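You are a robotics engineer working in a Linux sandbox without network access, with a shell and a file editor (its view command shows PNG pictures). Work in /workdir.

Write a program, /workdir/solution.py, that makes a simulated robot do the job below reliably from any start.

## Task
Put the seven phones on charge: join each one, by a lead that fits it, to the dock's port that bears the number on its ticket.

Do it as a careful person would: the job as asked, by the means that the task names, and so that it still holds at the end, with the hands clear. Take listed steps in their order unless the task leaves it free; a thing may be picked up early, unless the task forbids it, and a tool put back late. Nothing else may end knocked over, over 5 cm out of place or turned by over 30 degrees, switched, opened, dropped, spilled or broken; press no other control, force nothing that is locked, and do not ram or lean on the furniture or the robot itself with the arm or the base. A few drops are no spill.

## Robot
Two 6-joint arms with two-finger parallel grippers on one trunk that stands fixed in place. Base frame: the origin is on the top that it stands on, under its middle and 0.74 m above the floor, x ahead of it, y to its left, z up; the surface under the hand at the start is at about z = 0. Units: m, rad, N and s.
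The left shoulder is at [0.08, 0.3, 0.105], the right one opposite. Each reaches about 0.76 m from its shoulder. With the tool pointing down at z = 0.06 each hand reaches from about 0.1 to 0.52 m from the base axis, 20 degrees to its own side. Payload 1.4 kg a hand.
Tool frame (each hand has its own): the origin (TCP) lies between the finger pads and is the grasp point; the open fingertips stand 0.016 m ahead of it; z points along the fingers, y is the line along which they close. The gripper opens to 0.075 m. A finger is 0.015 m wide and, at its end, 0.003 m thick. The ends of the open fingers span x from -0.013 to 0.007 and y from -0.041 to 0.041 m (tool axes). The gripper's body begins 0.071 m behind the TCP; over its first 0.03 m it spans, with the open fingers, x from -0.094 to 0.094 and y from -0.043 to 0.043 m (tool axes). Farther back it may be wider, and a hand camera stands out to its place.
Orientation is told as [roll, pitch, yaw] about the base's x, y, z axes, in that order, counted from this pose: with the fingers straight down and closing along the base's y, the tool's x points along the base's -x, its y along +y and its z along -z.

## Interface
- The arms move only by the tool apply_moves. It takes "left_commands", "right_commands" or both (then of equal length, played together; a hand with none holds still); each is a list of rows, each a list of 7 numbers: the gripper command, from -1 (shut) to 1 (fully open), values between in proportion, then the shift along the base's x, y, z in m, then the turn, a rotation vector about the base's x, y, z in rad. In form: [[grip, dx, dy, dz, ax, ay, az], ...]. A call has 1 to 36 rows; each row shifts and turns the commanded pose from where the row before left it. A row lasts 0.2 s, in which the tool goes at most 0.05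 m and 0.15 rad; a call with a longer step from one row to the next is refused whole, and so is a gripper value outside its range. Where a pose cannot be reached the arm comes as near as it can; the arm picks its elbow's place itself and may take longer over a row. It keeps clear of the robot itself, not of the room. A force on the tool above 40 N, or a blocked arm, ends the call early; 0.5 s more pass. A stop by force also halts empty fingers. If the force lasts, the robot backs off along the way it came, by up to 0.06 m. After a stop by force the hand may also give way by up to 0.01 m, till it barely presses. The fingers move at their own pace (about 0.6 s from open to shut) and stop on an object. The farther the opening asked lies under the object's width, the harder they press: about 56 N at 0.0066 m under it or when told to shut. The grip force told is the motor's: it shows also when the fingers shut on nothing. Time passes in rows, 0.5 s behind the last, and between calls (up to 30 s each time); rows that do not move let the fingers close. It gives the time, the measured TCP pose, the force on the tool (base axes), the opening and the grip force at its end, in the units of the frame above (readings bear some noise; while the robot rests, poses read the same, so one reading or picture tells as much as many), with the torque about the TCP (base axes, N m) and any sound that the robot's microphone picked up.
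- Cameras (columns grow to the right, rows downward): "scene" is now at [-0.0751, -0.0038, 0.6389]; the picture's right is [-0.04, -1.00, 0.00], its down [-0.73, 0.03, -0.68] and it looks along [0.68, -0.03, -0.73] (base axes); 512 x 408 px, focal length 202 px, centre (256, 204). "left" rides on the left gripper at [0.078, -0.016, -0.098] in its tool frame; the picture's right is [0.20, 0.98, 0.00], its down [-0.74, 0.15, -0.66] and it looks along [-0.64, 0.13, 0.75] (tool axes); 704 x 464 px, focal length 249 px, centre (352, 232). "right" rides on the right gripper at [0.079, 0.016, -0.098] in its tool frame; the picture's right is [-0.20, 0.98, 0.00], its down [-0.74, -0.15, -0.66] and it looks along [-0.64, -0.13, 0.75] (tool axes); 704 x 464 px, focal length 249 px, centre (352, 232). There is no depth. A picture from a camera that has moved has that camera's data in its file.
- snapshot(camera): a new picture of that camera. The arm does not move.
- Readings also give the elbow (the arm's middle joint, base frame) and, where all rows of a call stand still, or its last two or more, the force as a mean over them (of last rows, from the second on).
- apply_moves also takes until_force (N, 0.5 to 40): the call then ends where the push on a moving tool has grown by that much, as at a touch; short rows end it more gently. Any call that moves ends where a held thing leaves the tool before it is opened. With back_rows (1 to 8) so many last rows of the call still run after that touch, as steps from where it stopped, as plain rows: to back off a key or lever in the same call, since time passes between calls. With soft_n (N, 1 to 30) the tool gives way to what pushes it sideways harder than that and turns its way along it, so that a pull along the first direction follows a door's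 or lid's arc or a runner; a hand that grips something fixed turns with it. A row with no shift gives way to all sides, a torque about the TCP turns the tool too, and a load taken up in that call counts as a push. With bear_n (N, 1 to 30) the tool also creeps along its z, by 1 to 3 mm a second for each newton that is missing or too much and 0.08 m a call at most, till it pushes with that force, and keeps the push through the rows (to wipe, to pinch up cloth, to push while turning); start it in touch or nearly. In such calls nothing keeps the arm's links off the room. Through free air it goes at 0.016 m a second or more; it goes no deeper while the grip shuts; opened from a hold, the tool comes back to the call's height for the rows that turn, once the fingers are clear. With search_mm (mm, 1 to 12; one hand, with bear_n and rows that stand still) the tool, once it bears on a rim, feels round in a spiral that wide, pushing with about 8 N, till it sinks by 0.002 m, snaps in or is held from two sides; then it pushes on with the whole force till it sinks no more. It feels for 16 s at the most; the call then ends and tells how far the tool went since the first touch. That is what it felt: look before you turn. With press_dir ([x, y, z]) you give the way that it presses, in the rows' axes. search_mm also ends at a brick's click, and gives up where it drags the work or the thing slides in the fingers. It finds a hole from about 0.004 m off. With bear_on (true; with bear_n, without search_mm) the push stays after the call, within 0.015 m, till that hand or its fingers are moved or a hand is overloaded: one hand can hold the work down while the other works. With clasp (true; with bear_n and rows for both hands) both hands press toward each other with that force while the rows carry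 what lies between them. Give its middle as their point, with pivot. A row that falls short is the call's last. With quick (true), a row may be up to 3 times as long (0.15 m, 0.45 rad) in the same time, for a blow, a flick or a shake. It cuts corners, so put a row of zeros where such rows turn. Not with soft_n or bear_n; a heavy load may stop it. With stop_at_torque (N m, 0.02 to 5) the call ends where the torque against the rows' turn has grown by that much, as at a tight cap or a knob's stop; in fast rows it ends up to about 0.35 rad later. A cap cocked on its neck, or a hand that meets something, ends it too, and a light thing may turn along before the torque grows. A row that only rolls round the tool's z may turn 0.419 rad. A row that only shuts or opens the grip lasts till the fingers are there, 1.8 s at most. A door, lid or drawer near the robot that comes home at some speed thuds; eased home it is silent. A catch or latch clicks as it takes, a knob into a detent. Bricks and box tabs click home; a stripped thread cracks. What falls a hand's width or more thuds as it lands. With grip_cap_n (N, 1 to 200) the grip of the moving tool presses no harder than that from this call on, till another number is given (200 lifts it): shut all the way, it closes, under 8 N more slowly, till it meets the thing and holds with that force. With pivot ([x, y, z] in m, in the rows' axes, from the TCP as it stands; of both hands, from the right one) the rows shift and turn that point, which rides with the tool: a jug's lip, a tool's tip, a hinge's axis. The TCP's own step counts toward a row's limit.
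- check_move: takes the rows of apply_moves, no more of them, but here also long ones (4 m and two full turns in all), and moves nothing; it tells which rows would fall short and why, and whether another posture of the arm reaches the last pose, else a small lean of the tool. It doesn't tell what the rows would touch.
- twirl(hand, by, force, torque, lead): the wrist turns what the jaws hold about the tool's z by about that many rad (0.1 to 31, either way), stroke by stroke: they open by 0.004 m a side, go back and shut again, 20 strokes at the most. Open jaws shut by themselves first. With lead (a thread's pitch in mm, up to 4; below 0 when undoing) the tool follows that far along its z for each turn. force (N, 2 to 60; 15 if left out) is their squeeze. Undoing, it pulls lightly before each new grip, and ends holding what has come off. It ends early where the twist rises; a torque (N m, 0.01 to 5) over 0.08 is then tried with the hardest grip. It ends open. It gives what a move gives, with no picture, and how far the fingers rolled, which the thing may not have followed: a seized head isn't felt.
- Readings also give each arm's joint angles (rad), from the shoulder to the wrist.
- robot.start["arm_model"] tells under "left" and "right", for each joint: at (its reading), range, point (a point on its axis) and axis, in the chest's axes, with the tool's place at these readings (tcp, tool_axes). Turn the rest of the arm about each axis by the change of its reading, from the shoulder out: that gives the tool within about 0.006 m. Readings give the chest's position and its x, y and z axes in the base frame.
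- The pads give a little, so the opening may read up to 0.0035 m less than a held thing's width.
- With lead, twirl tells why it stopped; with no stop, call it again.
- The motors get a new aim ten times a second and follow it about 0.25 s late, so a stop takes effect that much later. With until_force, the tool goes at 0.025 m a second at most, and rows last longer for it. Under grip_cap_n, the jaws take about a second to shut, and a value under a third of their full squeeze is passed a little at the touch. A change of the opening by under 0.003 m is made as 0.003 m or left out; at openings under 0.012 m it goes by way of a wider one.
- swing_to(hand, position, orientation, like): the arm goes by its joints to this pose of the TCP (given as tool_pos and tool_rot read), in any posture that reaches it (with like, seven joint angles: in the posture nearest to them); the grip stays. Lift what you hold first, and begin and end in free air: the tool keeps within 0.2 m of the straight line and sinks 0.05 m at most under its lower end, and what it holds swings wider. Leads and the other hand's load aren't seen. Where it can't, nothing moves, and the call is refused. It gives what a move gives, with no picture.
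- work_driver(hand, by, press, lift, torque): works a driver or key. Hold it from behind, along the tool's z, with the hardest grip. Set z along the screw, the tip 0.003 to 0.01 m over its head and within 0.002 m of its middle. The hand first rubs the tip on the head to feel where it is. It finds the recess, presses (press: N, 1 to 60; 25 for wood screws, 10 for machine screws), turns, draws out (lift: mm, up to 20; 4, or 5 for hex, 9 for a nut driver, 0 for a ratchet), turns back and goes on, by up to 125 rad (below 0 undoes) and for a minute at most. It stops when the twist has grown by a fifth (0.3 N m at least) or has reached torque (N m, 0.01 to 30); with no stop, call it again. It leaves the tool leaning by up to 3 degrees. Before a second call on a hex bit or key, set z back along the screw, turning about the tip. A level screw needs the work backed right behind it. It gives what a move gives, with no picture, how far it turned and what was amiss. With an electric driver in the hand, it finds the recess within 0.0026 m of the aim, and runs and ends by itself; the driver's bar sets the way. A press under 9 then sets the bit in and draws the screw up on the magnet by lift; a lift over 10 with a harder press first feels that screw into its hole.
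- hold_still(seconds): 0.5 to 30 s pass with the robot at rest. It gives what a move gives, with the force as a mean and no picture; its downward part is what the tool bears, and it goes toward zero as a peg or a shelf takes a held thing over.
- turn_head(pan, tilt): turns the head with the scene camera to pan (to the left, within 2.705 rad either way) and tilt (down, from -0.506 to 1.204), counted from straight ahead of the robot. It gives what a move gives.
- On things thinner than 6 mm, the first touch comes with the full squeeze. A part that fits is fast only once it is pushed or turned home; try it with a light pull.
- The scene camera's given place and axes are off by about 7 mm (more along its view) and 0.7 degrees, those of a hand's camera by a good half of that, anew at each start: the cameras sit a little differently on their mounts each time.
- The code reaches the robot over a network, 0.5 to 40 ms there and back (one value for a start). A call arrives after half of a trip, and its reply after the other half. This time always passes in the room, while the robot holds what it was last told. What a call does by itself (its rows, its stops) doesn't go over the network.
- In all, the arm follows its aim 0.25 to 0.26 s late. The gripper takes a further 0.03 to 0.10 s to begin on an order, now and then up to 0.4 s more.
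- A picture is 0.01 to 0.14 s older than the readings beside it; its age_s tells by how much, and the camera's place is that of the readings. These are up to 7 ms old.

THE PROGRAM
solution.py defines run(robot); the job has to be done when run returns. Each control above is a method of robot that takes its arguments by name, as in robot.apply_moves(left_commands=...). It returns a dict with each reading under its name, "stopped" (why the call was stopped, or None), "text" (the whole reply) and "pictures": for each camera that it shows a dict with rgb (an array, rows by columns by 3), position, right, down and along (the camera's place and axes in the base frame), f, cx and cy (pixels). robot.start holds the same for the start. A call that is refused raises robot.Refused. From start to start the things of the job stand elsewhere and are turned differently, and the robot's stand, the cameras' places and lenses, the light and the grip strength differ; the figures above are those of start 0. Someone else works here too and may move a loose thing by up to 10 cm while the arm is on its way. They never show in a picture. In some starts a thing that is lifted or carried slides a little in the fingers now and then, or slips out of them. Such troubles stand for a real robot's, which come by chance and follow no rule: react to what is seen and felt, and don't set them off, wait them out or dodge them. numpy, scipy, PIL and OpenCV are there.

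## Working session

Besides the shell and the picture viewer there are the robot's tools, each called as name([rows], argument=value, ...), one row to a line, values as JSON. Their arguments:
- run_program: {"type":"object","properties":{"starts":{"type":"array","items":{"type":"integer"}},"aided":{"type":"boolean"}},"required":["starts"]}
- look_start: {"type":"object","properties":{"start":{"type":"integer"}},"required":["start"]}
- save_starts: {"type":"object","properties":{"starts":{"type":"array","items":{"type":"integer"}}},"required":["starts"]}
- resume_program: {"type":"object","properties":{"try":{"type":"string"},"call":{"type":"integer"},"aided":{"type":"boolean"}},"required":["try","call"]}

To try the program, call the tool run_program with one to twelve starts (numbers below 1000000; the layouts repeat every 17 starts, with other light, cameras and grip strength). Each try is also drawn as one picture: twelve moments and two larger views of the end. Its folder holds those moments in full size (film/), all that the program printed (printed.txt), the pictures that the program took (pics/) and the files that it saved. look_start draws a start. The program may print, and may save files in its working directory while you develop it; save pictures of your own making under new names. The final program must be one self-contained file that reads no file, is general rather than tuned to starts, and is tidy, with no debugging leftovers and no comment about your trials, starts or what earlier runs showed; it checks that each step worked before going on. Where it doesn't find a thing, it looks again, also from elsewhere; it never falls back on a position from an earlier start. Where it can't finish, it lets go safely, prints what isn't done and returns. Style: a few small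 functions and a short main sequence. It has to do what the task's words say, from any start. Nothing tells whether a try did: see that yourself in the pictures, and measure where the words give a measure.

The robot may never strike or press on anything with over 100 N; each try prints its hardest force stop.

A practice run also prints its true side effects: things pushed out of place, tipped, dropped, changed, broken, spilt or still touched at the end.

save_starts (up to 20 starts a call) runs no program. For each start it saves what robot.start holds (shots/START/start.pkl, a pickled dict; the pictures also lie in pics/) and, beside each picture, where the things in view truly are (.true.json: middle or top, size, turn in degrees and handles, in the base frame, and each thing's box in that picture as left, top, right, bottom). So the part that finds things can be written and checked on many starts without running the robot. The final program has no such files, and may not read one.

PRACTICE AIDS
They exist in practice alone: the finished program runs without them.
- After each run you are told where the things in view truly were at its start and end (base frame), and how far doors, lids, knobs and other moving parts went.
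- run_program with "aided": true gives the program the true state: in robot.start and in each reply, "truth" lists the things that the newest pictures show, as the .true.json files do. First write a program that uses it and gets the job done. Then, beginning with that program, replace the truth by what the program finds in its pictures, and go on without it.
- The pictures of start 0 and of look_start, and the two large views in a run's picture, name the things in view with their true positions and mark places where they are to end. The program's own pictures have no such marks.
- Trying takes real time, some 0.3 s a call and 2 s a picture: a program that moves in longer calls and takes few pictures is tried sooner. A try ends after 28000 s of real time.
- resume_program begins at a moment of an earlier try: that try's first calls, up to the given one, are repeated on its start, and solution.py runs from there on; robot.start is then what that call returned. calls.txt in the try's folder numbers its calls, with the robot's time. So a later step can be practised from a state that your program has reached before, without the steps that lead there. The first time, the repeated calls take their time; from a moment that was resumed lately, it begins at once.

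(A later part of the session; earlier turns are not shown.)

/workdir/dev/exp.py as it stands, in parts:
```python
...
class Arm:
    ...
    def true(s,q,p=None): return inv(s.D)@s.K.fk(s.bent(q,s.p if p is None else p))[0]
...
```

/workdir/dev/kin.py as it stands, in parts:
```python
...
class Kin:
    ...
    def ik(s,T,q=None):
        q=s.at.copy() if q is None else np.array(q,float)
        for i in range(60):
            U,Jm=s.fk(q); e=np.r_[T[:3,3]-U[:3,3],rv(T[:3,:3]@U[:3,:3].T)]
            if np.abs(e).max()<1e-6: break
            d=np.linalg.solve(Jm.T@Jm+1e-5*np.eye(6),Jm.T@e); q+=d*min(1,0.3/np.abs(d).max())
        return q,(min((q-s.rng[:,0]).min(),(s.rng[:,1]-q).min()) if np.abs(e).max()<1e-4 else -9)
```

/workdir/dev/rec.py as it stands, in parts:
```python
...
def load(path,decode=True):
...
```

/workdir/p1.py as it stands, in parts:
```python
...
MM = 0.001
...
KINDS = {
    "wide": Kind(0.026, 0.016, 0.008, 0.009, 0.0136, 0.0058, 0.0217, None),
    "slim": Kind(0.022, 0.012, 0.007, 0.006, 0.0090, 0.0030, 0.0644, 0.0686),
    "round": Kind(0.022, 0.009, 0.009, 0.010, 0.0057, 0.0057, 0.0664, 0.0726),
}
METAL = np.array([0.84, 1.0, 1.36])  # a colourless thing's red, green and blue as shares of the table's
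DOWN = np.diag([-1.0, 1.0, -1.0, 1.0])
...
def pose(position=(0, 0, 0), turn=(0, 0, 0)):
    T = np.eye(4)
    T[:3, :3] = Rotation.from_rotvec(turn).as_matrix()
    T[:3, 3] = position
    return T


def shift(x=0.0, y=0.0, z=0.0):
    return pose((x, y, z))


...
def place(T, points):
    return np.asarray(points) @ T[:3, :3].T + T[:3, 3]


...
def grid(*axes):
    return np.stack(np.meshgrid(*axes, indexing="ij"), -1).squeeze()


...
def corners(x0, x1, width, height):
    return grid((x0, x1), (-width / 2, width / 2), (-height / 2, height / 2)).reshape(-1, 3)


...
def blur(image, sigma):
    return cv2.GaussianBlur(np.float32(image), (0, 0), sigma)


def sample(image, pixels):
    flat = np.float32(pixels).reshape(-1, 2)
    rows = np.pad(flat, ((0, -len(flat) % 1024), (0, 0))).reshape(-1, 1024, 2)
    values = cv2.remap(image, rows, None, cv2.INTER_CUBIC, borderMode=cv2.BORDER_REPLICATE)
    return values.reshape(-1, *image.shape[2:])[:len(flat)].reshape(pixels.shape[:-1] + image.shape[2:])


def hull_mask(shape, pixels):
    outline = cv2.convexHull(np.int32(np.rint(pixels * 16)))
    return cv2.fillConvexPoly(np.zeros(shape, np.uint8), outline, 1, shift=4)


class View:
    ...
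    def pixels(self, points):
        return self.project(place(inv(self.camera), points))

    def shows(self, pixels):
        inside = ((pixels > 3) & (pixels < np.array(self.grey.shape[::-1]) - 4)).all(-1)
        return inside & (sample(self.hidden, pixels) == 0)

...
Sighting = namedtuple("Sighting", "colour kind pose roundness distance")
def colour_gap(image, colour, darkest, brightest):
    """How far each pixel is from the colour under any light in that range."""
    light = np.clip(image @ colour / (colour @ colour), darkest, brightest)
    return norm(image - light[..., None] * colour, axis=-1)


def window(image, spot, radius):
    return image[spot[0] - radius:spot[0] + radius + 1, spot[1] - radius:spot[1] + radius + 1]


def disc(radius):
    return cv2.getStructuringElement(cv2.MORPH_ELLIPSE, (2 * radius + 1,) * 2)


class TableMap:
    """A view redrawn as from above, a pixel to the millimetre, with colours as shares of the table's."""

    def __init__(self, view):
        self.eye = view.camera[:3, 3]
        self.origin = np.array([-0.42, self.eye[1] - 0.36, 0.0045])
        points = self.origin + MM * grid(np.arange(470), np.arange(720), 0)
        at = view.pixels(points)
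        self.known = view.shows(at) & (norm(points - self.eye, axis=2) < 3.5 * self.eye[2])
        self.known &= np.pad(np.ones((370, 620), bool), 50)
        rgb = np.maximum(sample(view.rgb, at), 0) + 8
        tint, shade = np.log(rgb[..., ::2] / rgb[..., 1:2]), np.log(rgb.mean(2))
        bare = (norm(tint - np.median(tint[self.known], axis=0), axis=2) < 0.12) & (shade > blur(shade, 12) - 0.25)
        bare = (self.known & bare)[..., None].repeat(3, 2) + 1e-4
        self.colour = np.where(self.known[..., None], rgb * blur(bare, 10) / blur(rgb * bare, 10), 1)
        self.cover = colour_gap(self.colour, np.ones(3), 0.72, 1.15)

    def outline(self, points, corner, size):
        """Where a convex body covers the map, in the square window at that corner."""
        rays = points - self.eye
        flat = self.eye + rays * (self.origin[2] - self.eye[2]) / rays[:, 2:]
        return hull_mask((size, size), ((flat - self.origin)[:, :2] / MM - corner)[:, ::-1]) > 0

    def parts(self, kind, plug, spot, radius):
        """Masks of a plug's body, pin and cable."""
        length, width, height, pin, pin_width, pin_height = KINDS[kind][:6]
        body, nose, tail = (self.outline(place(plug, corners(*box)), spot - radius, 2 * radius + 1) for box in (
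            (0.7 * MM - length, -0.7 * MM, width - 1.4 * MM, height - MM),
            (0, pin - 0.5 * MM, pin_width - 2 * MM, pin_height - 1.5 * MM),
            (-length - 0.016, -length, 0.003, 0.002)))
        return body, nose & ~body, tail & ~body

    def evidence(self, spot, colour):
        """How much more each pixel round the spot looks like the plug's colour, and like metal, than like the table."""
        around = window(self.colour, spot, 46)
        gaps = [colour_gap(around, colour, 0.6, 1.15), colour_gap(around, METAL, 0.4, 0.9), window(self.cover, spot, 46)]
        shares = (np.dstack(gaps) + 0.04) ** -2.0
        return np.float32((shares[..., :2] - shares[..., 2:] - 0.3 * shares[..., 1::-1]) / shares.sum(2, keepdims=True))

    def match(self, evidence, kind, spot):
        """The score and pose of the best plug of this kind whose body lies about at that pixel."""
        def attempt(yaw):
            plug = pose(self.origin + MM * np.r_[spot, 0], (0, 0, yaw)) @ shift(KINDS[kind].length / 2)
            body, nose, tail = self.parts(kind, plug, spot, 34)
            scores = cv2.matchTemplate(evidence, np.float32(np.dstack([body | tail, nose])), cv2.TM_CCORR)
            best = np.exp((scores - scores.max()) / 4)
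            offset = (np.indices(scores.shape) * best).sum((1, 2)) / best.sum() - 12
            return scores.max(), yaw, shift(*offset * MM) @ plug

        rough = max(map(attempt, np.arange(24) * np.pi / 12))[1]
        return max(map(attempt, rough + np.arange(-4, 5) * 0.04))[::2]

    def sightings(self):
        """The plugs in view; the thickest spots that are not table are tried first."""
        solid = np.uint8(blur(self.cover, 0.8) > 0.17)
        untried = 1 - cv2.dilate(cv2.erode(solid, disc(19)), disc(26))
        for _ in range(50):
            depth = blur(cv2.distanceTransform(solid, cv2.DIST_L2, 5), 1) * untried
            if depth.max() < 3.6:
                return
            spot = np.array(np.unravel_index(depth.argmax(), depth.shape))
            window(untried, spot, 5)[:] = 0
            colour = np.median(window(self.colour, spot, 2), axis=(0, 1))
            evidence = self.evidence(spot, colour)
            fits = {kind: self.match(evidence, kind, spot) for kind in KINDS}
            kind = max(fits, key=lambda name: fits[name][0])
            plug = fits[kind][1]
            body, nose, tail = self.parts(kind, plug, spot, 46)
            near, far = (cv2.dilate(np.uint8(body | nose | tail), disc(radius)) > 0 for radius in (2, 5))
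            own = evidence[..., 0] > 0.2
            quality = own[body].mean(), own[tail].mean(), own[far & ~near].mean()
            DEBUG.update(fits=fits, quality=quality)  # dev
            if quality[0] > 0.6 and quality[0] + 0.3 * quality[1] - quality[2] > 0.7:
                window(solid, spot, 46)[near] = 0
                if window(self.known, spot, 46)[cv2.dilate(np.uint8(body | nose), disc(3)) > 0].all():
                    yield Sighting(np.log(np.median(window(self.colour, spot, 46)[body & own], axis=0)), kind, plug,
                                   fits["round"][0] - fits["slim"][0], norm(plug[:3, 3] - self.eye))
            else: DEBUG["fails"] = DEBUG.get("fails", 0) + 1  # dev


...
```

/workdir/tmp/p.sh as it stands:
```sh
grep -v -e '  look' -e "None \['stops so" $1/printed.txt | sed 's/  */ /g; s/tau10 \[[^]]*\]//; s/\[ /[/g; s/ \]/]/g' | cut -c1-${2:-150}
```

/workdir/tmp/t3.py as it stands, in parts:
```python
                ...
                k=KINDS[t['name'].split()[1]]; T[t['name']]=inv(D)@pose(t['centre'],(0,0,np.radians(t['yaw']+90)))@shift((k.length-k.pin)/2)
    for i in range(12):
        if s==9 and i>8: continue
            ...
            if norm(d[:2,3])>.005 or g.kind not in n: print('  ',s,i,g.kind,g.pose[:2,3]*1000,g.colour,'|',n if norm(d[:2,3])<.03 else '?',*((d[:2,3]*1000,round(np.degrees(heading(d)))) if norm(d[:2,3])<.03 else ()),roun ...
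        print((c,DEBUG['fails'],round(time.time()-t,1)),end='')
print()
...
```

View /workdir/tmp/a.png

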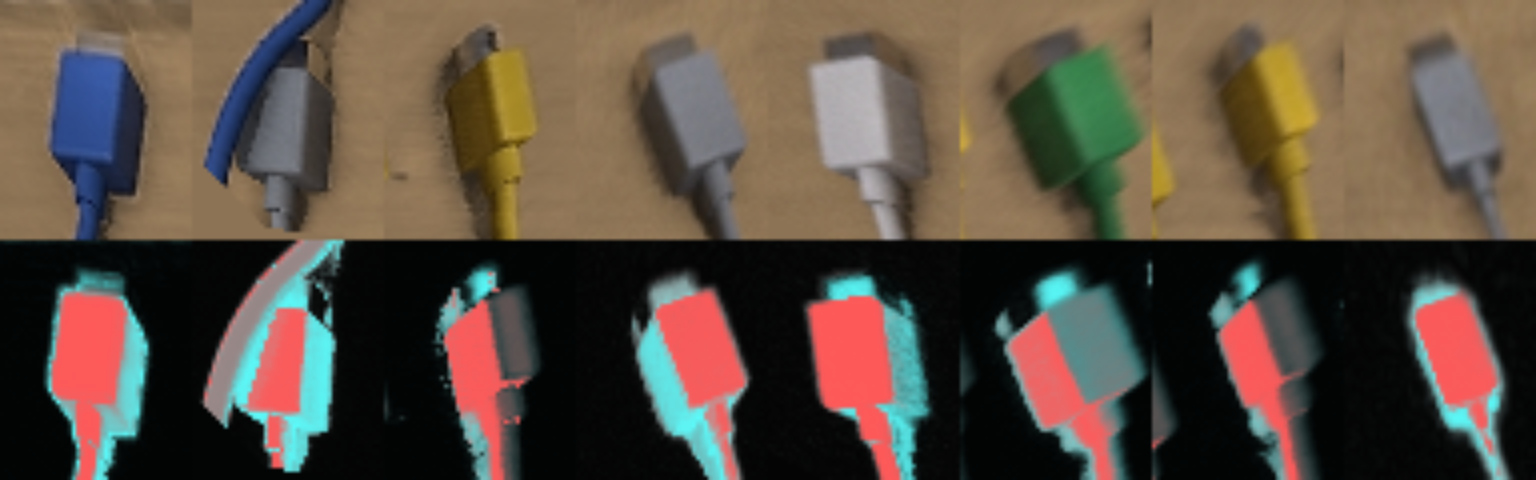

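```bash
cd /workdir && python - <<'E'
s=open('p1.py').read()
a=s.index('class TableMap')
s=s[:a]+'''class TableMap:
    """A view redrawn as from above, a pixel to the millimetre, with colours as shares of the table's."""

    def __init__(self, view):
        self.eye = view.camera[:3, 3]
        self.origin = np.array([-0.42, self.eye[1] - 0.36, 0.0045])
        points = self.origin + MM * grid(np.arange(470), np.arange(720), 0)
        at = view.pixels(points)
        self.shown = view.shows(at) & (norm(points - self.eye, axis=2) < 2.8 * self.eye[2])
        known = self.shown & np.pad(np.ones((370, 620), bool), 50)
        rgb = np.maximum(sample(view.rgb, at), 0) + 8
        usual = np.median(rgb[known], axis=0)
        bare = (known & (colour_gap(rgb / usual, np.ones(3), 0.6, 1.5) < 0.09))[..., None].repeat(3, 2)
        table = (blur(rgb * bare, 10) + 0.02 * usual) / (blur(bare, 10) + 0.02)
        self.colour = np.where(known[..., None], rgb / table, 1)
        self.cover = colour_gap(self.colour, np.ones(3), 0.72, 1.15)

    def outline(self, points, corner, size):
        """Where a convex body covers the map, in the square window at that corner."""
        rays = points - self.eye
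        flat = self.eye + rays * (self.origin[2] - self.eye[2]) / rays[:, 2:]
        return hull_mask((size, size), ((flat - self.origin)[:, :2] / MM - corner)[:, ::-1]) > 0

    def parts(self, kind, plug, spot, radius):
        """Masks of a plug's top, whole body, pin and cable."""
        length, width, height, pin, pin_width, pin_height = KINDS[kind][:6]
        box = corners(0.7 * MM - length, -0.7 * MM, width - 1.4 * MM, height - MM)
        top, body, nose, tail = (self.outline(place(plug, points), spot - radius, 2 * radius + 1) for points in (
            box[1::2], box, corners(0, pin - 0.5 * MM, pin_width - 2 * MM, pin_height - 1.5 * MM),
            corners(-length - 0.016, -length, 0.003, 0.002)))
        return top, body, nose & ~body, tail & ~body

    def evidence(self, spot, colour):
        """How much more each pixel round the spot looks like the plug's top, side and pin than like anything else."""
        around = window(self.colour, spot, 46)
        top, side, metal, table = ((gaps + 0.04) ** -2 for gaps in (
            colour_gap(around, colour, 0.85, 1.15), colour_gap(around, colour, 0.4, 1.1),
            colour_gap(around, METAL, 0.4, 0.9), window(self.cover, spot, 46)))
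        rivals = ((top, table + 0.3 * metal), (side, table), (metal, table + 0.3 * top))
        return np.float32(np.dstack([(own - rival - 6) / (own + rival + 20) for own, rival in rivals]))

    def match(self, evidence, kind, spot):
        """The score and pose of the best plug of this kind whose body lies about at that pixel."""
        def attempt(yaw):
            plug = pose(self.origin + MM * np.r_[spot, 0], (0, 0, yaw)) @ shift(KINDS[kind].length / 2)
            top, body, nose, tail = self.parts(kind, plug, spot, 34)
            scores = cv2.matchTemplate(evidence, np.float32(np.dstack([top, body & ~top | tail, nose])), cv2.TM_CCORR)
            best = np.exp((scores - scores.max()) / 4)
            offset = (np.indices(scores.shape) * best).sum((1, 2)) / best.sum() - 12
            return scores.max(), yaw, shift(*offset * MM) @ plug

        rough = max(map(attempt, np.arange(24) * np.pi / 12))[1]
        return max(map(attempt, rough + np.arange(-4, 5) * 0.04))[::2]

    def sightings(self):
        """The plugs in view; the thickest spots that are not table are tried first."""
        solid = np.uint8(blur(self.cover, 0.8) > 0.17)
        untried = 1 - cv2.dilate(cv2.erode(solid, disc(17)), disc(30))
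        for _ in range(40):
            depth = blur(cv2.distanceTransform(solid, cv2.DIST_L2, 5), 1) * untried
            if depth.max() < 3.8:
                return
            spot = np.array(np.unravel_index(depth.argmax(), depth.shape))
            window(untried, spot, 5)[:] = 0
            slant = (self.origin[:2] + MM * spot - self.eye[:2]) / self.eye[2]
            colour = np.median(window(self.colour, spot + np.int32(3 * slant), 2), axis=(0, 1))
            evidence = self.evidence(spot, colour)
            fits = {kind: self.match(evidence, kind, spot) for kind in KINDS}
            kind = max(fits, key=lambda name: fits[name][0])
            plug = fits[kind][1]
            top, body, nose, tail = self.parts(kind, plug, spot, 46)
            near, far = (cv2.dilate(np.uint8(body | nose | tail), disc(radius)) > 0 for radius in (2, 5))
            filled, wired, spilt = ((evidence[part, 1] > 0).mean() for part in (top, tail, far & ~near))
            DEBUG.update(fits=fits, quality=(filled, wired, spilt))  # dev
            if filled > 0.65 and spilt < 0.35 and filled + 0.4 * wired - spilt > 0.9:
                window(solid, spot, 46)[near] = 0
                if window(self.shown, spot, 46)[cv2.dilate(np.uint8(body), disc(3)) > 0].all():
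                    yield Sighting(np.log(np.median(window(self.colour, spot, 46)[top], axis=0)), kind, plug,
                                   fits["round"][0] - fits["slim"][0], norm(plug[:3, 3] - self.eye))
            else: DEBUG["fails"] = DEBUG.get("fails", 0) + 1  # dev


DEBUG = {}  # dev
'''
open('p1.py','w').write(s)
t=open('tmp/t3.py').read()
t=t.replace("    for i in range(12):","""    for f in glob.glob(f'shots/{s}/pics/*.true.json'):
        j=json.load(open(f)); j=j if isinstance(j,list) else j.get('things',j)
        for t in j:
            if t['name'].endswith('plug'):
                k=KINDS[t['name'].split()[1]]; T.setdefault(t['name'],inv(D)@pose(t['centre'],(0,0,np.radians(t['yaw']+90)))@shift((k.length-k.pin)/2))
    for i in range(12):""").replace("        print((c,DEBUG['fails'],round(time.time()-t,1)),end='')","        L.append((c,DEBUG['fails'],time.time()-t))").replace("R={}","R={}; L=[]").replace("print()","print(np.mean(L,0))")
open('tmp/t3.py','w').write(t)
E
python tmp/t3.py 0 9 12 13 | sed 's/  */ /g; s/\[ /[/g; s/ \]/]/g' | cut -c1-160 | tail -60
```

```text
 12 6 round [-60.7 -216.4] [0.2 0.3 -0.6] | ? 48 [8.6 9.1 0.3] 300
 12 6 round [-107. 52.9] [-1.1 -0.6 0.2] | grey wide plug [-14.1 11.5] 159 49 [8.9 8.6 1.9] 389
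 12 7 wide [-91. -269.9] [-1. 0.1 -0.1] | ? -58 [9.9 8.2 0.2] 246
 12 7 slim [-94.6 -309.7] [-1. 0. -0.2] | ? -37 [9.5 9.4 0.2] 247
 12 8 wide [-91.1 -270.6] [-1. 0. -0.2] | ? -9 [9.2 8.8 0.4] 366
 12 8 slim [-95. -308.9] [-1. -0. -0.2] | ? -19 [9.3 8.5 0.4] 391
 12 8 round [-60.5 -217.5] [0.2 0.2 -0.5] | ? 26 [8.8 8.3 0.4] 351
 12 9 round [-68.1 -179.8] [0.4 0.4 -0.5] | yellow wide plug [-0.5 -1.3] -5 10 [9.8 5.9 1.3] 274
 12 10 round [-118.8 41.8] [-0.2 0. 0.4] | grey wide plug [-25.1 -0.4] -178 12 [10. 7.3 2.3] 172
 12 10 round [-60.5 -218.] [0.2 0.2 -0.6] | ? 38 [9.2 8.9 1.] 226
 12 10 round [-108.3 51.2] [-1.3 -0.8 0.1] | grey wide plug [-15.3 9.7] 163 40 [8.9 7.9 1.1] 183
 12 11 wide [-91. -269.6] [-1. -0. -0.2] | ? -35 [10. 9.3 0.4] 168
 12 11 slim [-94.3 -309.9] [-1.1 -0. -0.3] | ? -20 [9.6 9.8 0.6] 187
 12 11 round [-60.9 -217.9] [0.3 0.3 -0.7] | ? 64 [8.5 9.2 0.3] 174
 13 0 slim [-19.1 442.1] [-1.2 -1.1 -0.8] | ? -41 [9.5 4.4 1.9] 439
 13 1 slim [-45.2 -233.5] [-1. 0.1 -0.1] | ? -13 [10. 9.2 0.6] 346
 13 1 wide [-62.6 -157.5] [0.2 0.3 -0.7] | ? -17 [8.9 8.3 0.2] 302
 13 1 slim [-31.7 -269.2] [-0.9 0. -0.1] | ? -33 [8.4 7.6 0.3] 374
 13 1 slim [-35. 157.5] [-0.1 0.1 0.4] | grey wide plug [0.5 0.4] -1 -47 [10. 9.3 0.5] 370
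 13 1 round [-50.2 -196.3] [0.3 0.3 -0.5] | ? 34 [8.3 8.8 0.3] 325
 13 1 slim [-78.2 -83.7] [-1.2 -1. -0.7] | black wide plug [-0.3 0.5] 0 -59 [10. 9. 0.5] 275
 13 6 round [-79.6 -81.6] [-1.2 -1. -0.7] | black wide plug [-2.2 2.2] 2 30 [10. 8.8 0.6] 370
 13 6 slim [-64.6 -158.2] [0.2 0.2 -0.7] | ? -49 [10. 8.8 0.3] 333
 13 6 round [-89.1 -120.7] [-1.1 -1. -0.7] | black slim plug [-1.9 0.6] 1 2 [9. 8.1 0.2] 341
 13 6 slim [-46. -232.6] [-1. 0. -0.2] | ? -56 [10. 8.1 0.3] 314
 13 6 slim [-31.5 -270.2] [-0.9 0. -0.2] | ? -4 [8.6 5.5 0.1] 314
 13 6 round [-50.3 -194.2] [0.2 0.2 -0.6] | ? 45 [8.5 7.7 0.2] 325
 13 7 wide [-52.9 -670.7] [-0.9 0. 0.4] | ? -18 [9.9 10. 3.5] 397
 13 7 wide [-64. -155.5] [0.2 0.2 -0.8] | ? -36 [8.8 9.5 0.3] 337
 13 7 slim [-46.2 -232.3] [-1. 0. -0.2] | ? -55 [10. 9.1 0.4] 304
 13 7 round [-51.1 -194.3] [0.2 0.2 -0.7] | ? 43 [9.2 9.1 0.3] 320
 13 8 wide [-23.6 -428.9] [0.2 0.3 0.7] | ? -28 [10. 10. 3.3] 432
 13 8 slim [-45.3 -233.2] [-1. 0. -0.2] | ? -21 [10. 7.7 0.3] 315
 13 8 slim [-63.9 -156.7] [0.2 0.2 -0.7] | ? -31 [10. 8.2 0.2] 287
 13 8 slim [-77.9 -83.2] [-1. -0.9 -0.6] | black wide plug [-0.2 1.] 0 -21 [10. 8.4 0.4] 282
 13 8 slim [-31.7 -269.7] [-0.9 0. -0.2] | ? -18 [8.3 4.7 0.1] 338
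 13 9 slim [-44.6 -235.] [-0.8 0.1 -0.1] | ? 0 [9.9 9.4 1.6] 243
 13 9 wide [-62.5 -157.7] [0.3 0.3 -0.7] | ? 5 [9.4 9.3 0.4] 184
 13 9 slim [-31.5 -270.2] [-0.8 0. -0.2] | ? -88 [7.8 8.8 0.6] 276
 13 9 round [-49.8 -196.2] [0.3 0.3 -0.5] | ? 29 [9.2 9. 0.6] 214
 13 10 wide [-45.6 -233.3] [-1.1 -0. -0.3] | ? -11 [9.3 9. 0.3] 184
 13 10 slim [-31.4 -270.2] [-0.9 0. -0.2] | ? -33 [8.7 9.3 0.4] 210
 13 10 wide [-62.6 -157.6] [0.3 0.3 -0.7] | ? -33 [9.2 8.9 0.2] 160
 13 10 round [-50. -195.6] [0.3 0.3 -0.6] | ? 50 [8.8 8.8 0.3] 172
 13 11 wide [-63. -156.6] [0.2 0.2 -0.8] | ? -27 [9.6 9.5 0.4] 214
 13 11 wide [-45.8 -233.] [-1. 0. -0.2] | ? -49 [9.5 9.1 0.2] 186
 13 11 round [-50.1 -194.3] [0.2 0.2 -0.7] | ? 63 [9.2 9.5 0.3] 200
 13 11 slim [-31.4 -269.9] [-1. 0. -0.2] | ? -18 [9.1 8. 0.2] 187
[6.5 11.2 3.5]
black slim plug 19 [-0.9 0.7 -0.7 -12.2 9.5 8.7 0.3 -11.6 -9.8 -6.6] [0.5 0.7 1.6 14.6 0.4 0.7 0.1 0.6 0.6 0.5]
black wide plug 19 [-0. 0.8 -0. -20.8 9.7 9. 0.4 -11.4 -9.7 -6.5] [0.8 1.1 2.1 22.2 0.2 0.5 0.2 0.4 0.5 0.4]
blue slim plug 26 [-0.9 0.3 0. -21.3 9.1 8.1 0.2 -10.9 -4.5 4.5] [0.6 0.7 1.7 12.3 0.3 0.6 0.1 0.5 0.4 0.3]
blue wide plug 24 [0.3 0.3 0.1 -39. 9.4 8.5 0.2 -10.6 -4.2 4.8] [0.6 1. 1.6 18.5 0.3 0.8 0.2 0.6 0.8 0.8]
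grey round plug 26 [0.5 0.8 -0.6 54.2 9.5 9.2 0.6 -1.3 0.6 4.1] [0.6 1.1 1.7 14.5 0.4 1.1 0.6 0.8 0.8 0.8]
grey wide plug 27 [0.3 0.6 -0.6 -31.4 9.5 8.8 0.4 -1.4 0.6 4.] [6.2 2.9 55.4 34.7 0.8 1.3 0.6 3.2 2.4 1.2]
red slim plug 21 [-0.9 0.3 0.7 -24.3 9. 8.2 0.2 0.7 -8.2 -6.1] [0.5 0.6 1.2 13. 0.4 1.1 0.1 0.2 0.4 0.4]
red wide plug 23 [-0.2 0.5 0.1 -37. 9.4 8.5 0.2 1.1 -7.7 -5.8] [0.6 1. 1.9 17.9 0.4 0.8 0.1 0.8 1. 0.8]
white slim plug 15 [0.2 -0.1 0.4 -35.9 10. 9.5 0.3 2.7 4.5 7.6] [0.5 0.7 1.5 12.1 0.6 0.9 0.1 0.3 0.3 0.4]
white wide plug 12 [0.6 0.7 0.6 -43.8 10. 9.2 0.3 2.8 4.5 7.6] [0.5 1. 0.6 18.2 0. 0.8 0.1 0.3 0.3 0.4]
yellow wide plug 16 [0.3 -0.1 -1.7 -15. 9.2 8.9 0.2 2.5 2.7 -6.3] [0.5 1.3 2.1 18.1 0.4 1. 0.3 0.5 0.5 0.5]
```

```bash
cd /workdir && python - <<'E'
s=open('p1.py').read()
a=s.index('        around = window(self.colour, spot, 46)'); b=s.index('    def match(')
s=s[:a]+'''        around, other = window(self.colour, spot, 46), np.minimum(window(self.cover, spot, 46), 0.3)
        top, side, metal = (colour_gap(around, *shades) for shades in (
            (colour, 0.85, 1.15), (colour, 0.4, 1.1), (METAL, 0.4, 0.9)))
        rivals = ((top, np.minimum(other, metal + 0.1)), (side, other), (metal, np.minimum(other, top + 0.1)))
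        return np.float32(np.dstack([np.tanh(3 * (rival - own) / (rival + own + 0.02)) for own, rival in rivals]))

'''+s[b:]
s=s.replace("box[1::2], box,","box[1::2] * (1, 0.6, 1), box,")
s=s.replace('''            top, body, nose, tail = self.parts(kind, plug, spot, 34)
''','''            top, body, nose, tail = self.parts(kind, plug, spot, 34)
''')
open('p1.py','w').write(s)
t=open('tmp/t3.py').read()
t=t.replace("""            n=min(T""","""            if -.4<g.pose[1,3]<-.14 and min(norm(T[n][:2,3]-g.pose[:2,3]) for n in T)>.02: U.setdefault((s,round(g.pose[1,3]/.02)),[]).append(g.kind[0]); continue
            n=min(T""").replace("R={}","R={}; U={}").replace("print(np.mean(L,0))","print(np.mean(L,0),{k:''.join(v) for k,v in sorted(U.items())})")
open('tmp/t3.py','w').write(t)
E
python tmp/t3.py 0 9 12 13 | sed 's/  */ /g; s/\[ /[/g; s/ \]/]/g' | cut -c1-560 | tail -60
```

```text
 0 1 slim [-58.3 203.1] [0.1 -0.8 -0.6] | red wide plug [-0.4 0.1] 0 -56 [10. 8.6 0.4] 324
 0 1 round [-6.6 196.1] [-0.8 -0.7 -0.5] | ? 10 [6.7 10. 1.4] 355
 0 5 slim [-6.5 277.6] [-0.8 -0.7 -0.5] | ? -6 [7.5 10. 1.6] 274
 0 6 slim [-41.9 70.5] [-0.1 0.1 0.4] | grey round plug [1. 3.4] 6 -21 [10. 9.1 0.6] 429
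 0 9 slim [-41.9 68.1] [-0.5 -0.3 0.1] | grey round plug [1.2 0.9] -1 -30 [10. 5.8 0.8] 193
 9 1 slim [-18.9 442.5] [-1.2 -1.1 -0.8] | ? -54 [10. 5.4 2.4] 444
 9 6 wide [-22.8 -428.9] [0.2 0.4 0.7] | ? -37 [10. 10. 3.3] 437
 9 6 wide [-199. -427.3] [0.3 0.5 0.8] | ? -31 [10. 10. 3.3] 372
 9 6 slim [-32.2 162.6] [-0.1 0.1 0.5] | grey round plug [0.7 1.9] 3 -11 [10. 9.8 0.6] 429
 9 8 round [-117.6 -138.9] [0.3 0.3 -0.6] | ? 21 [9.8 9.7 0.5] 319
 12 0 slim [-25.2 26.2] [-1. -0.3 0.6] | blue wide plug [0.6 -0.7] -2 -46 [9.9 9.5 0.8] 392
 12 0 round [-116.6 45.2] [-1.1 -0.5 0.3] | grey wide plug [-23.2 3.1] 167 36 [8. 9.3 1.] 331
 12 0 slim [-94.8 -1.7] [-0.2 0. 0.4] | grey round plug [2.5 -2.1] -4 -30 [9.9 9.8 2.7] 371
 12 0 round [-104.1 2.] [-0.2 0. 0.4] | grey round plug [-6.9 0.9] -1 21 [9.7 10. 3.3] 364
 12 1 slim [-31.2 225.9] [0.1 -0.8 -0.6] | red wide plug [-1. 1.2] 3 -29 [10. 8.6 0.4] 368
 12 2 slim [-25.9 26.9] [-1. -0.3 0.6] | blue wide plug [-0.1 -0.1] -1 -31 [10. 9.3 0.7] 395
 12 6 slim [-26.1 28.3] [-1.1 -0.4 0.5] | blue wide plug [-0.5 1.3] 0 -33 [10. 9. 0.8] 413
 12 10 slim [-119. 42.] [-0.2 0. 0.4] | grey wide plug [-25.4 -0.2] -178 -9 [10. 7.1 2.5] 172
 12 10 round [-108.1 52.4] [-1.3 -0.7 0.2] | grey wide plug [-15.2 11.] 161 25 [9.5 8.3 1.1] 184
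 13 0 slim [-19.4 440.4] [-1.2 -1.1 -0.8] | ? -54 [10. 3.4 1.8] 438
 13 1 slim [-34.8 157.4] [-0.1 0.1 0.4] | grey wide plug [0.6 0.3] -1 -63 [10. 9.6 0.6] 370
 13 1 slim [-8. 27.1] [-0.6 -0.6 -0.4] | ? -8 [7.5 4.9 0.2] 334
 13 1 slim [-208.8 222.3] [0.1 0.2 0.5] | ? -8 [6.5 9.8 0.9] 350
 13 3 slim [-19.4 118.3] [-0. 0.2 0.5] | grey round plug [1.5 -2.4] -4 -12 [10. 9.3 1.] 225
 13 7 wide [-11.8 -670.6] [-0.9 0. 0.4] | ? 17 [10. 10. 3.4] 417
 13 8 wide [-23.4 -429.4] [0.2 0.4 0.7] | ? -29 [10. 10. 3.5] 432
[5.3 9.6 3.2] {(0, -15): 'ssss', (0, -13): 'wwwww', (0, -10): 'rsrsr', (9, -15): 's', (12, -15): 'ssss', (12, -14): 'ww', (12, -13): 'ww', (12, -11): 'srsrr', (13, -14): 'sss', (13, -13): 'sss', (13, -12): 'wwswww', (13, -10): 'rrrsrr', (13, -8): 'wwwwwww'}
black slim plug 19 [-0.9 1.1 -0.7 -35.4 10. 8.9 0.3 -11.7 -9.8 -6.6] [0.5 0.8 1.6 17.7 0.1 0.7 0.1 0.5 0.5 0.5]
black wide plug 19 [-0.4 0.8 -0.7 -34.3 10. 8.7 0.3 -11.5 -9.6 -6.4] [0.7 0.8 1.8 27.7 0.1 0.7 0.2 0.4 0.5 0.4]
blue slim plug 26 [-0.9 0.5 0.1 -32.4 9.9 8.1 0.2 -11.1 -4.5 4.6] [0.6 0.6 1.6 15.5 0.1 0.6 0.1 0.4 0.3 0.3]
blue wide plug 24 [-0. 0.3 0.1 -50.1 10. 8.5 0.2 -10.8 -4.3 4.9] [0.5 1. 2. 20.2 0. 0.9 0.2 0.6 0.8 0.8]
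grey round plug 26 [0.6 0.7 -0.6 20.7 10. 9.3 0.6 -1.4 0.7 4.2] [1.6 1.3 2.2 22.7 0.1 1.1 0.8 0.8 0.8 0.8]
grey wide plug 26 [0.2 0.4 0.3 -41.2 10. 9.1 0.3 -1.3 0.8 4.3] [7. 2.2 57.1 32.6 0.9 1.2 0.5 3.1 2.1 1.1]
red slim plug 21 [-1.1 0.6 0.7 -42.8 9.9 8.4 0.3 0.9 -8.4 -6.1] [0.6 0.6 1. 16.1 0.1 1.2 0.1 0.2 0.4 0.4]
red wide plug 23 [-0.2 0.6 0.7 -44.4 10. 8.7 0.2 1.2 -7.9 -5.8] [0.4 0.9 1.4 20.8 0.1 0.7 0.1 0.8 1. 0.9]
white slim plug 15 [0.1 -0.1 0.4 -54.9 10. 9.6 0.3 2.8 4.6 7.6] [0.6 0.8 1.7 13.4 0.3 0.9 0.1 0.3 0.3 0.4]
white wide plug 12 [0.6 0.8 0.6 -50.7 10. 9.4 0.3 2.8 4.6 7.7] [0.5 1.1 0.9 19.3 0. 0.8 0.1 0.4 0.4 0.4]
yellow wide plug 16 [0.2 -0. -1.7 -20.7 9.7 9.2 0.3 2.6 2.7 -6.6] [0.4 1.2 2. 18.1 0.2 1.4 0.1 0.5 0.5 0.5]
```

```bash
cd /workdir && cat > tmp/t5.py <<'E'
import sys; sys.path.insert(0,'dev'); sys.path.insert(0,'.')
import kin; from rec import load
from p1 import *
np.set_printoptions(precision=3,suppress=True,linewidth=200)
L=load('runs/010_start0/log.pkl',False); K=kin.Kin(L[0][2],'left'); print(K.rng.T,K.at,K.pt,K.ax,sep='\n')
r=[r for n,k,r in L if n=='apply_moves'][5]; print({k:v for k,v in r.items() if k.startswith('left')})
def tool(x,y,z,yaw,tilt): return pose((x,y,z),(0,0,yaw))@pose(turn=(0,-tilt,0))@DOWN@shift(z=-.016)
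ys=np.arange(.46,-.25,-.04)
print('y  ',' '.join(f'{y*100:3.0f}' for y in ys))
for tilt in (.72,.3):
  for x in np.arange(.46,.17,-.04):
    lo=[];hi=[]
    for y in ys:
        ok=[a for a in range(-12,13) if K.ik(tool(x,y,0,np.radians(a*10),tilt))[1]>.06]
        lo.append(f'{min(ok)}:{max(ok)}' if ok else '-')
    print(tilt,round(x,2),' '.join(lo))
E
python tmp/t5.py; ls runs/010_start0 runs/010_start0/film
```

```text
[[-2.583 -1.536  0.035 -1.536  0.035 -2.059]
 [ 3.019  2.059  3.054  1.536  3.107  2.059]]
[0.007 0.452 1.343 1.371 1.567 0.007]
[[0.06  0.3   0.064]
 [0.08  0.3   0.105]
 [0.195 0.299 0.343]
 [0.447 0.297 0.347]
 [0.485 0.297 0.272]
 [0.445 0.297 0.237]]
[[ 0.     0.    -1.   ]
 [ 0.007  1.     0.   ]
 [ 0.007  1.     0.   ]
 [ 0.007  1.     0.   ]
 [ 1.    -0.007 -0.023]
 [ 0.023  0.004  1.   ]]
{'left_tool_pos': [0.3685, 0.1794, 0.0243], 'left_tool_rot': [-0.103, -0.754, 0.309], 'left_wrist_force': [0.0, -0.1, 1.7], 'left_mean force': [-1.2, -0.43, 3.01], 'left_torque': [0.07, 0.05, 0.03], 'left_grip_width': 0.0148, 'left_grip_force': 56.0, 'left_joint angles': [0.518, -0.066, 0.0, 2.438, 0.133, 2.018, 0.637], 'left_elbow': [0.062, 0.2989, 0.368], "left joints allow a turn about the tool's z of": [2.793, -1.396]}
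y    46  42  38  34  30  26  22  18  14  10   6   2  -2  -6 -10 -14 -18 -22
0.72 0.46 -7:11 -8:11 -8:10 -9:10 -9:9 -10:9 -10:8 -11:8 -11:7 -12:6 -12:6 -12:5 -12:4 -11:3 -11:2 -10:0 -8:-2 -6:-5
0.72 0.42 -7:12 -7:11 -8:10 -8:10 -9:9 -10:8 -10:8 -11:7 -12:7 -12:6 -12:6 -12:5 -12:4 -12:3 -12:2 -11:1 -10:-1 -9:-3
0.72 0.38 -6:12 -7:11 -8:10 -8:10 -9:9 -10:8 -10:8 -11:7 -12:6 -12:6 -12:6 -12:5 -12:4 -12:4 -12:3 -12:1 -11:0 -10:-2
0.72 0.34 -6:12 -7:11 -7:10 -8:10 -9:9 -10:8 -10:7 -11:7 -12:6 -12:5 -12:5 -12:5 -12:4 -12:4 -12:3 -12:2 -12:0 -11:-1
0.72 0.3 -5:12 -6:11 -7:10 -7:9 -8:8 -9:7 -10:7 -11:6 -12:5 -12:5 -12:4 -12:4 -12:4 -12:4 -12:3 -12:2 -12:1 -12:-1
0.72 0.26 -5:12 -5:11 -6:10 -7:9 -8:8 -9:7 -10:6 -11:5 -12:5 -12:4 -12:4 -12:4 -12:3 -12:3 -12:3 -12:2 -12:1 -12:0
0.72 0.22 -4:12 -4:12 -5:10 -6:9 -7:7 -9:6 -10:5 -12:4 -12:4 -12:3 -12:3 -12:3 -12:3 -12:3 -12:2 -12:2 -12:1 -12:0
0.72 0.18 -3:12 -3:12 -4:10 -4:8 -6:6 -8:5 -10:4 -12:3 -12:3 -12:2 -12:2 -12:2 -12:2 -12:2 -12:2 -12:1 -12:1 -12:0
0.3 0.46 -9:12 -9:12 -10:12 -10:11 -11:11 -11:10 -12:10 -12:9 -12:9 -12:8 -12:8 -12:6 -12:4 -8:-1 - - - -
0.3 0.42 -8:12 -9:12 -9:12 -10:11 -11:11 -11:10 -12:9 -12:9 -12:8 -12:8 -12:7 -12:7 -12:6 -12:4 -8:-1 - - -
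0.3 0.38 -8:12 -9:12 -9:12 -10:11 -11:11 -11:10 -12:9 -12:9 -12:8 -12:7 -12:7 -12:7 -12:6 -12:5 -12:3 -7:-3 - -
0.3 0.34 -8:12 -8:12 -9:12 -10:11 -11:11 -11:10 -12:9 -12:8 -12:8 -12:7 -12:7 -12:6 -12:6 -12:6 -12:4 -12:1 - -
0.3 0.3 -7:12 -8:12 -9:12 -10:12 -11:11 -12:10 -12:9 -12:8 -12:7 -12:7 -12:6 -12:6 -12:5 -12:5 -12:5 -12:3 -10:-2 -
0.3 0.26 -7:12 -7:12 -8:12 -9:12 -11:11 -12:9 -12:8 -12:8 -12:7 -12:6 -12:6 -12:5 -12:5 -12:5 -12:4 -12:4 -12:0 -
0.3 0.22 -6:12 -7:12 -8:12 -9:12 -10:10 -12:9 -12:8 -12:7 -12:6 -12:5 -12:5 -12:5 -12:4 -12:4 -12:4 -12:4 -12:1 -9:-5
0.3 0.18 -5:12 -6:12 -7:12 -9:12 -10:10 -12:9 -12:7 -12:6 -12:5 -12:5 -12:4 -12:4 -12:4 -12:4 -12:3 -12:3 -12:2 -12:-3
runs/010_start0:
calls.txt
film
film.png
log.pkl
pics
printed.txt
solution.py

runs/010_start0/film:
00_0s.png
01_6s.png
02_17s.png
03_22s.png
04_34s.png
05_40s.png
06_51s.png
07_56s.png
08_67s.png
09_73s.png
10_84s.png
11_86s.png
```

```bash
cd /workdir && python - <<'E'
import cv2,numpy as np
ims=[cv2.imread(f'runs/010_start{s}/film.png') for s in (0,12)]
print(ims[0].shape)
h=ims[0].shape[0]
cv2.imwrite('tmp/a.png',np.vstack([i[int(h*.62):] for i in ims]))
E
bash tmp/p.sh runs/010_start0 130 | head -32; grep look runs/010_start0/printed.txt | head -24 | sed 's/  */ /g'
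```

```text
(1000, 1280, 3)
===== red wide plug 0 0
 above plug [-56.6 204. 4.1 -0.1 -1. 14.] 0.71 true [-58.6 202.9 4. 0. 0. 15.] inhand [8.6 3.3 -46.4 0.2 40.5 -0.4]
 near plug [-56.2 204.2 4.1 0.1 -1.4 13.8] 0.7 true [-58.6 202.9 4. 0. 0. 15.] inhand [13.6 0. -37.7 0.1 40. 0.1]
9 tip [-79.6 198.3 11.2] rot [4.8 -41.3 13.2] F [0.5 -0.2 -0.2] dq [-0.3 9.6 -5. -2.1 -1. -2.3]  w 0.0341 0.1
10 down tip [-79.1 197.9 2.5] rot [4.8 -41.4 13.2] F [-4.3 0.2 8.6] dq [-3.7 17.4 4.2 -18.9 -3.6 -6.3]  w 0.0343 0.4
11 shut tip [-77.9 198. 3.1] rot [4.9 -41.9 13.3] F [0. -0.1 1.7] dq [-6.1 16.9 2.5 -11.2 -12.8 -7.7]  w 0.0148 56.0
inhand [17.2 0.4 -30.5 0. 41. -0.1]
 front plug [-15.3 -2.5 -5. -0.1 0.5 0.1] true [-16.7 -2. -3.8 -0. 1. 1.]
15 at [-4.4 1.2 1.4 0.3 0.5 -0.3] F [-1. -0.4 -0.2]
 servo plug [-4.9 1.3 1.9 0.3 0.7 -0.2] true [-6.7 2. 3.2 -0. 1. 1.]
17 at [-1.7 -0.4 0.4 -0.3 -0.3 0.1] F [0.5 0.3 0.2]
 servo plug [-1.6 0.1 0.3 -0.2 -0.3 0.1] true [-3.7 1. 1.3 0. 0. 1.]
19 at [-5.3 1.4 -1.2 0.2 0.5 0.] F [1.7 0.3 -0.2]
 servo plug [-5.5 2.1 -1.3 0.2 0.4 0.1] true [-7.7 2. -0.8 -0. 1. 1.]
21 at [-2.5 -0.9 1.5 0.3 -0.3 -0.1] F [-0.2 1. 0.3]
 servo plug [-3.3 -0.9 1.7 0.3 -0.2 -0.] true [-5.7 0. 2.3 0. 0. 1.]
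23 at [0.2 0.7 -1.8 -0.1 0.2 0.2] F [-1.4 0.6 0.6]
 touch plug [-0.7 -1.4 -1.2 -0. -0. -0.1] true [-2.7 -1. -0.8 -0. 1. 1.]
25 [2, 0, 0] at [3.2 -1.3 0.4 0.1 -0.2 -0.2] F [-2.9 1.1 -1.]
26 [5, 0, 0] at [5.4 -0.6 0.8 0.2 -0.5 0.] F [-5.9 0.9 -0.2]
27 [8, 0, 0] at [8. 0.3 1.2 0.1 -0.6 -0.] F [-8.4 -0.4 -1.7]
28 [11, 0, 0] at [8.9 0.2 1.8 -0.1 -0.7 0.1] F [-12.2 1. -1.]
29 [14, 0, 0] at [9.8 0.4 2.3 -0.1 -0.9 0.1] F [-13.3 -0.1 0.]
 !! 30 stopped in row 3 (left hand): the arm was blocked; the commanded pose is now the measured one ['stopped in row 3 (left hand
30 [16, 0, 0] at [4.9 -0.4 -0.2 0. 0.3 -0.2] F [1.1 0.2 -2.1]
 16 plug [4.5 -0.6 0. 0. 0.4 -0.2] true [2.3 -0.1 1. 0. 2. 0.]
32 [8.0, 0, 0] at [8.2 0.2 0.8 0.2 -0.3 0.] F [-9.4 0.5 2.5]
33 [0, 0, 0] at [6.1 -0.5 -0.5 0.1 0.1 -0.1] F [-2.1 -0.5 1.5]
34 [-3, 0, 0] at [5. -1.2 -0.9 -0. 0.2 -0.2] F [1. -0.2 1.2]
35 [0, 0, 0] at [6.1 -0.5 -0.1 0.1 0.1 -0.1] F [-1. 0. 0.2]
 left plug [-7.9 219.4 21.3 0.4 -0.6 0.6] 0.74 true [-6.3 219.9 21.6 0. -4. 0.] inhand [11.6 -2. -57.6 0.4 41.3 0.1]
===== grey wide plug 1.5 0
 look 4 431 644 surprise [ 3.5 10.2 -2.5] [ 4.5 1.3 -0.3]
 look 4 356 480 surprise [ 0.4 -5.2 -1.4] [-0.1 0.1 0.1]
 look 7 223 383 surprise [ 1.1 -1.6 -3.2] [-0.3 -0.1 -0.7]
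 look 9 207 381 surprise [ 0.5 -0.7 -2. ] [-0. -0.1 -0.4]
 look 12 208 378 surprise [ 0.7 0. -1.4] [ 0. -0.4 -0.2]
 look 14 222 386 surprise [-1.3 -2.3 -1.5] [ 0. 0.4 -0.3]
 look 16 224 383 surprise [-0.8 -1.3 -0.9] [ 0. 0.4 -0. ]
 look 18 220 379 surprise [-0.3 -0.3 -1. ] [ 0. 0.4 -0. ]
 look 20 223 380 surprise [ 0.1 0.5 -1.3] [0. 0.4 0. ]
 look 22 219 384 surprise [-0.2 0.5 -1.1] [0. 0.5 0.1]
 look 24 223 380 surprise [-0.8 -1.5 -0.6] [ 0.1 0.4 -0.1]
 look 31 209 370 surprise [-0.9 -1.6 -0.8] [ 0. 0.5 -0.2]
 look 38 263 387 surprise [ 0. 0.3 -1.8] [0. 0.6 0.1]
 look 42 321 534 surprise [0.2 1.4 0.3] [ 0.1 0.6 -0.4]
 look 44 303 530 surprise [-0.3 1. -0.1] [ 0.1 -0. -0.4]
 look 47 287 520 surprise [0.6 1.5 0. ] [ 0.1 -0.2 -0.3]
 look 49 278 488 surprise [-0.8 -0.3 0. ] [ 0.1 0.1 -0.3]
 look 51 271 476 surprise [-0.1 1. 0.6] [ 0.1 0.1 -0.1]
 look 53 279 472 surprise [0.6 1.6 0.5] [ 0.1 0.2 -0. ]
 look 55 283 481 surprise [0.6 2.2 0.5] [0.1 0.1 0. ]
 look 57 276 483 surprise [0. 0.8 0.8] [ 0.1 0. -0.1]
 look 59 266 480 surprise [-0.3 -0.1 1. ] [ 0.1 0.1 -0.2]
 look 66 244 459 surprise [-4. -2.6 -0.8] [ 0. 1. -0.7]
 look 73 307 493 surprise [0.3 2.2 0. ] [ 0.1 -0.2 0. ]
```

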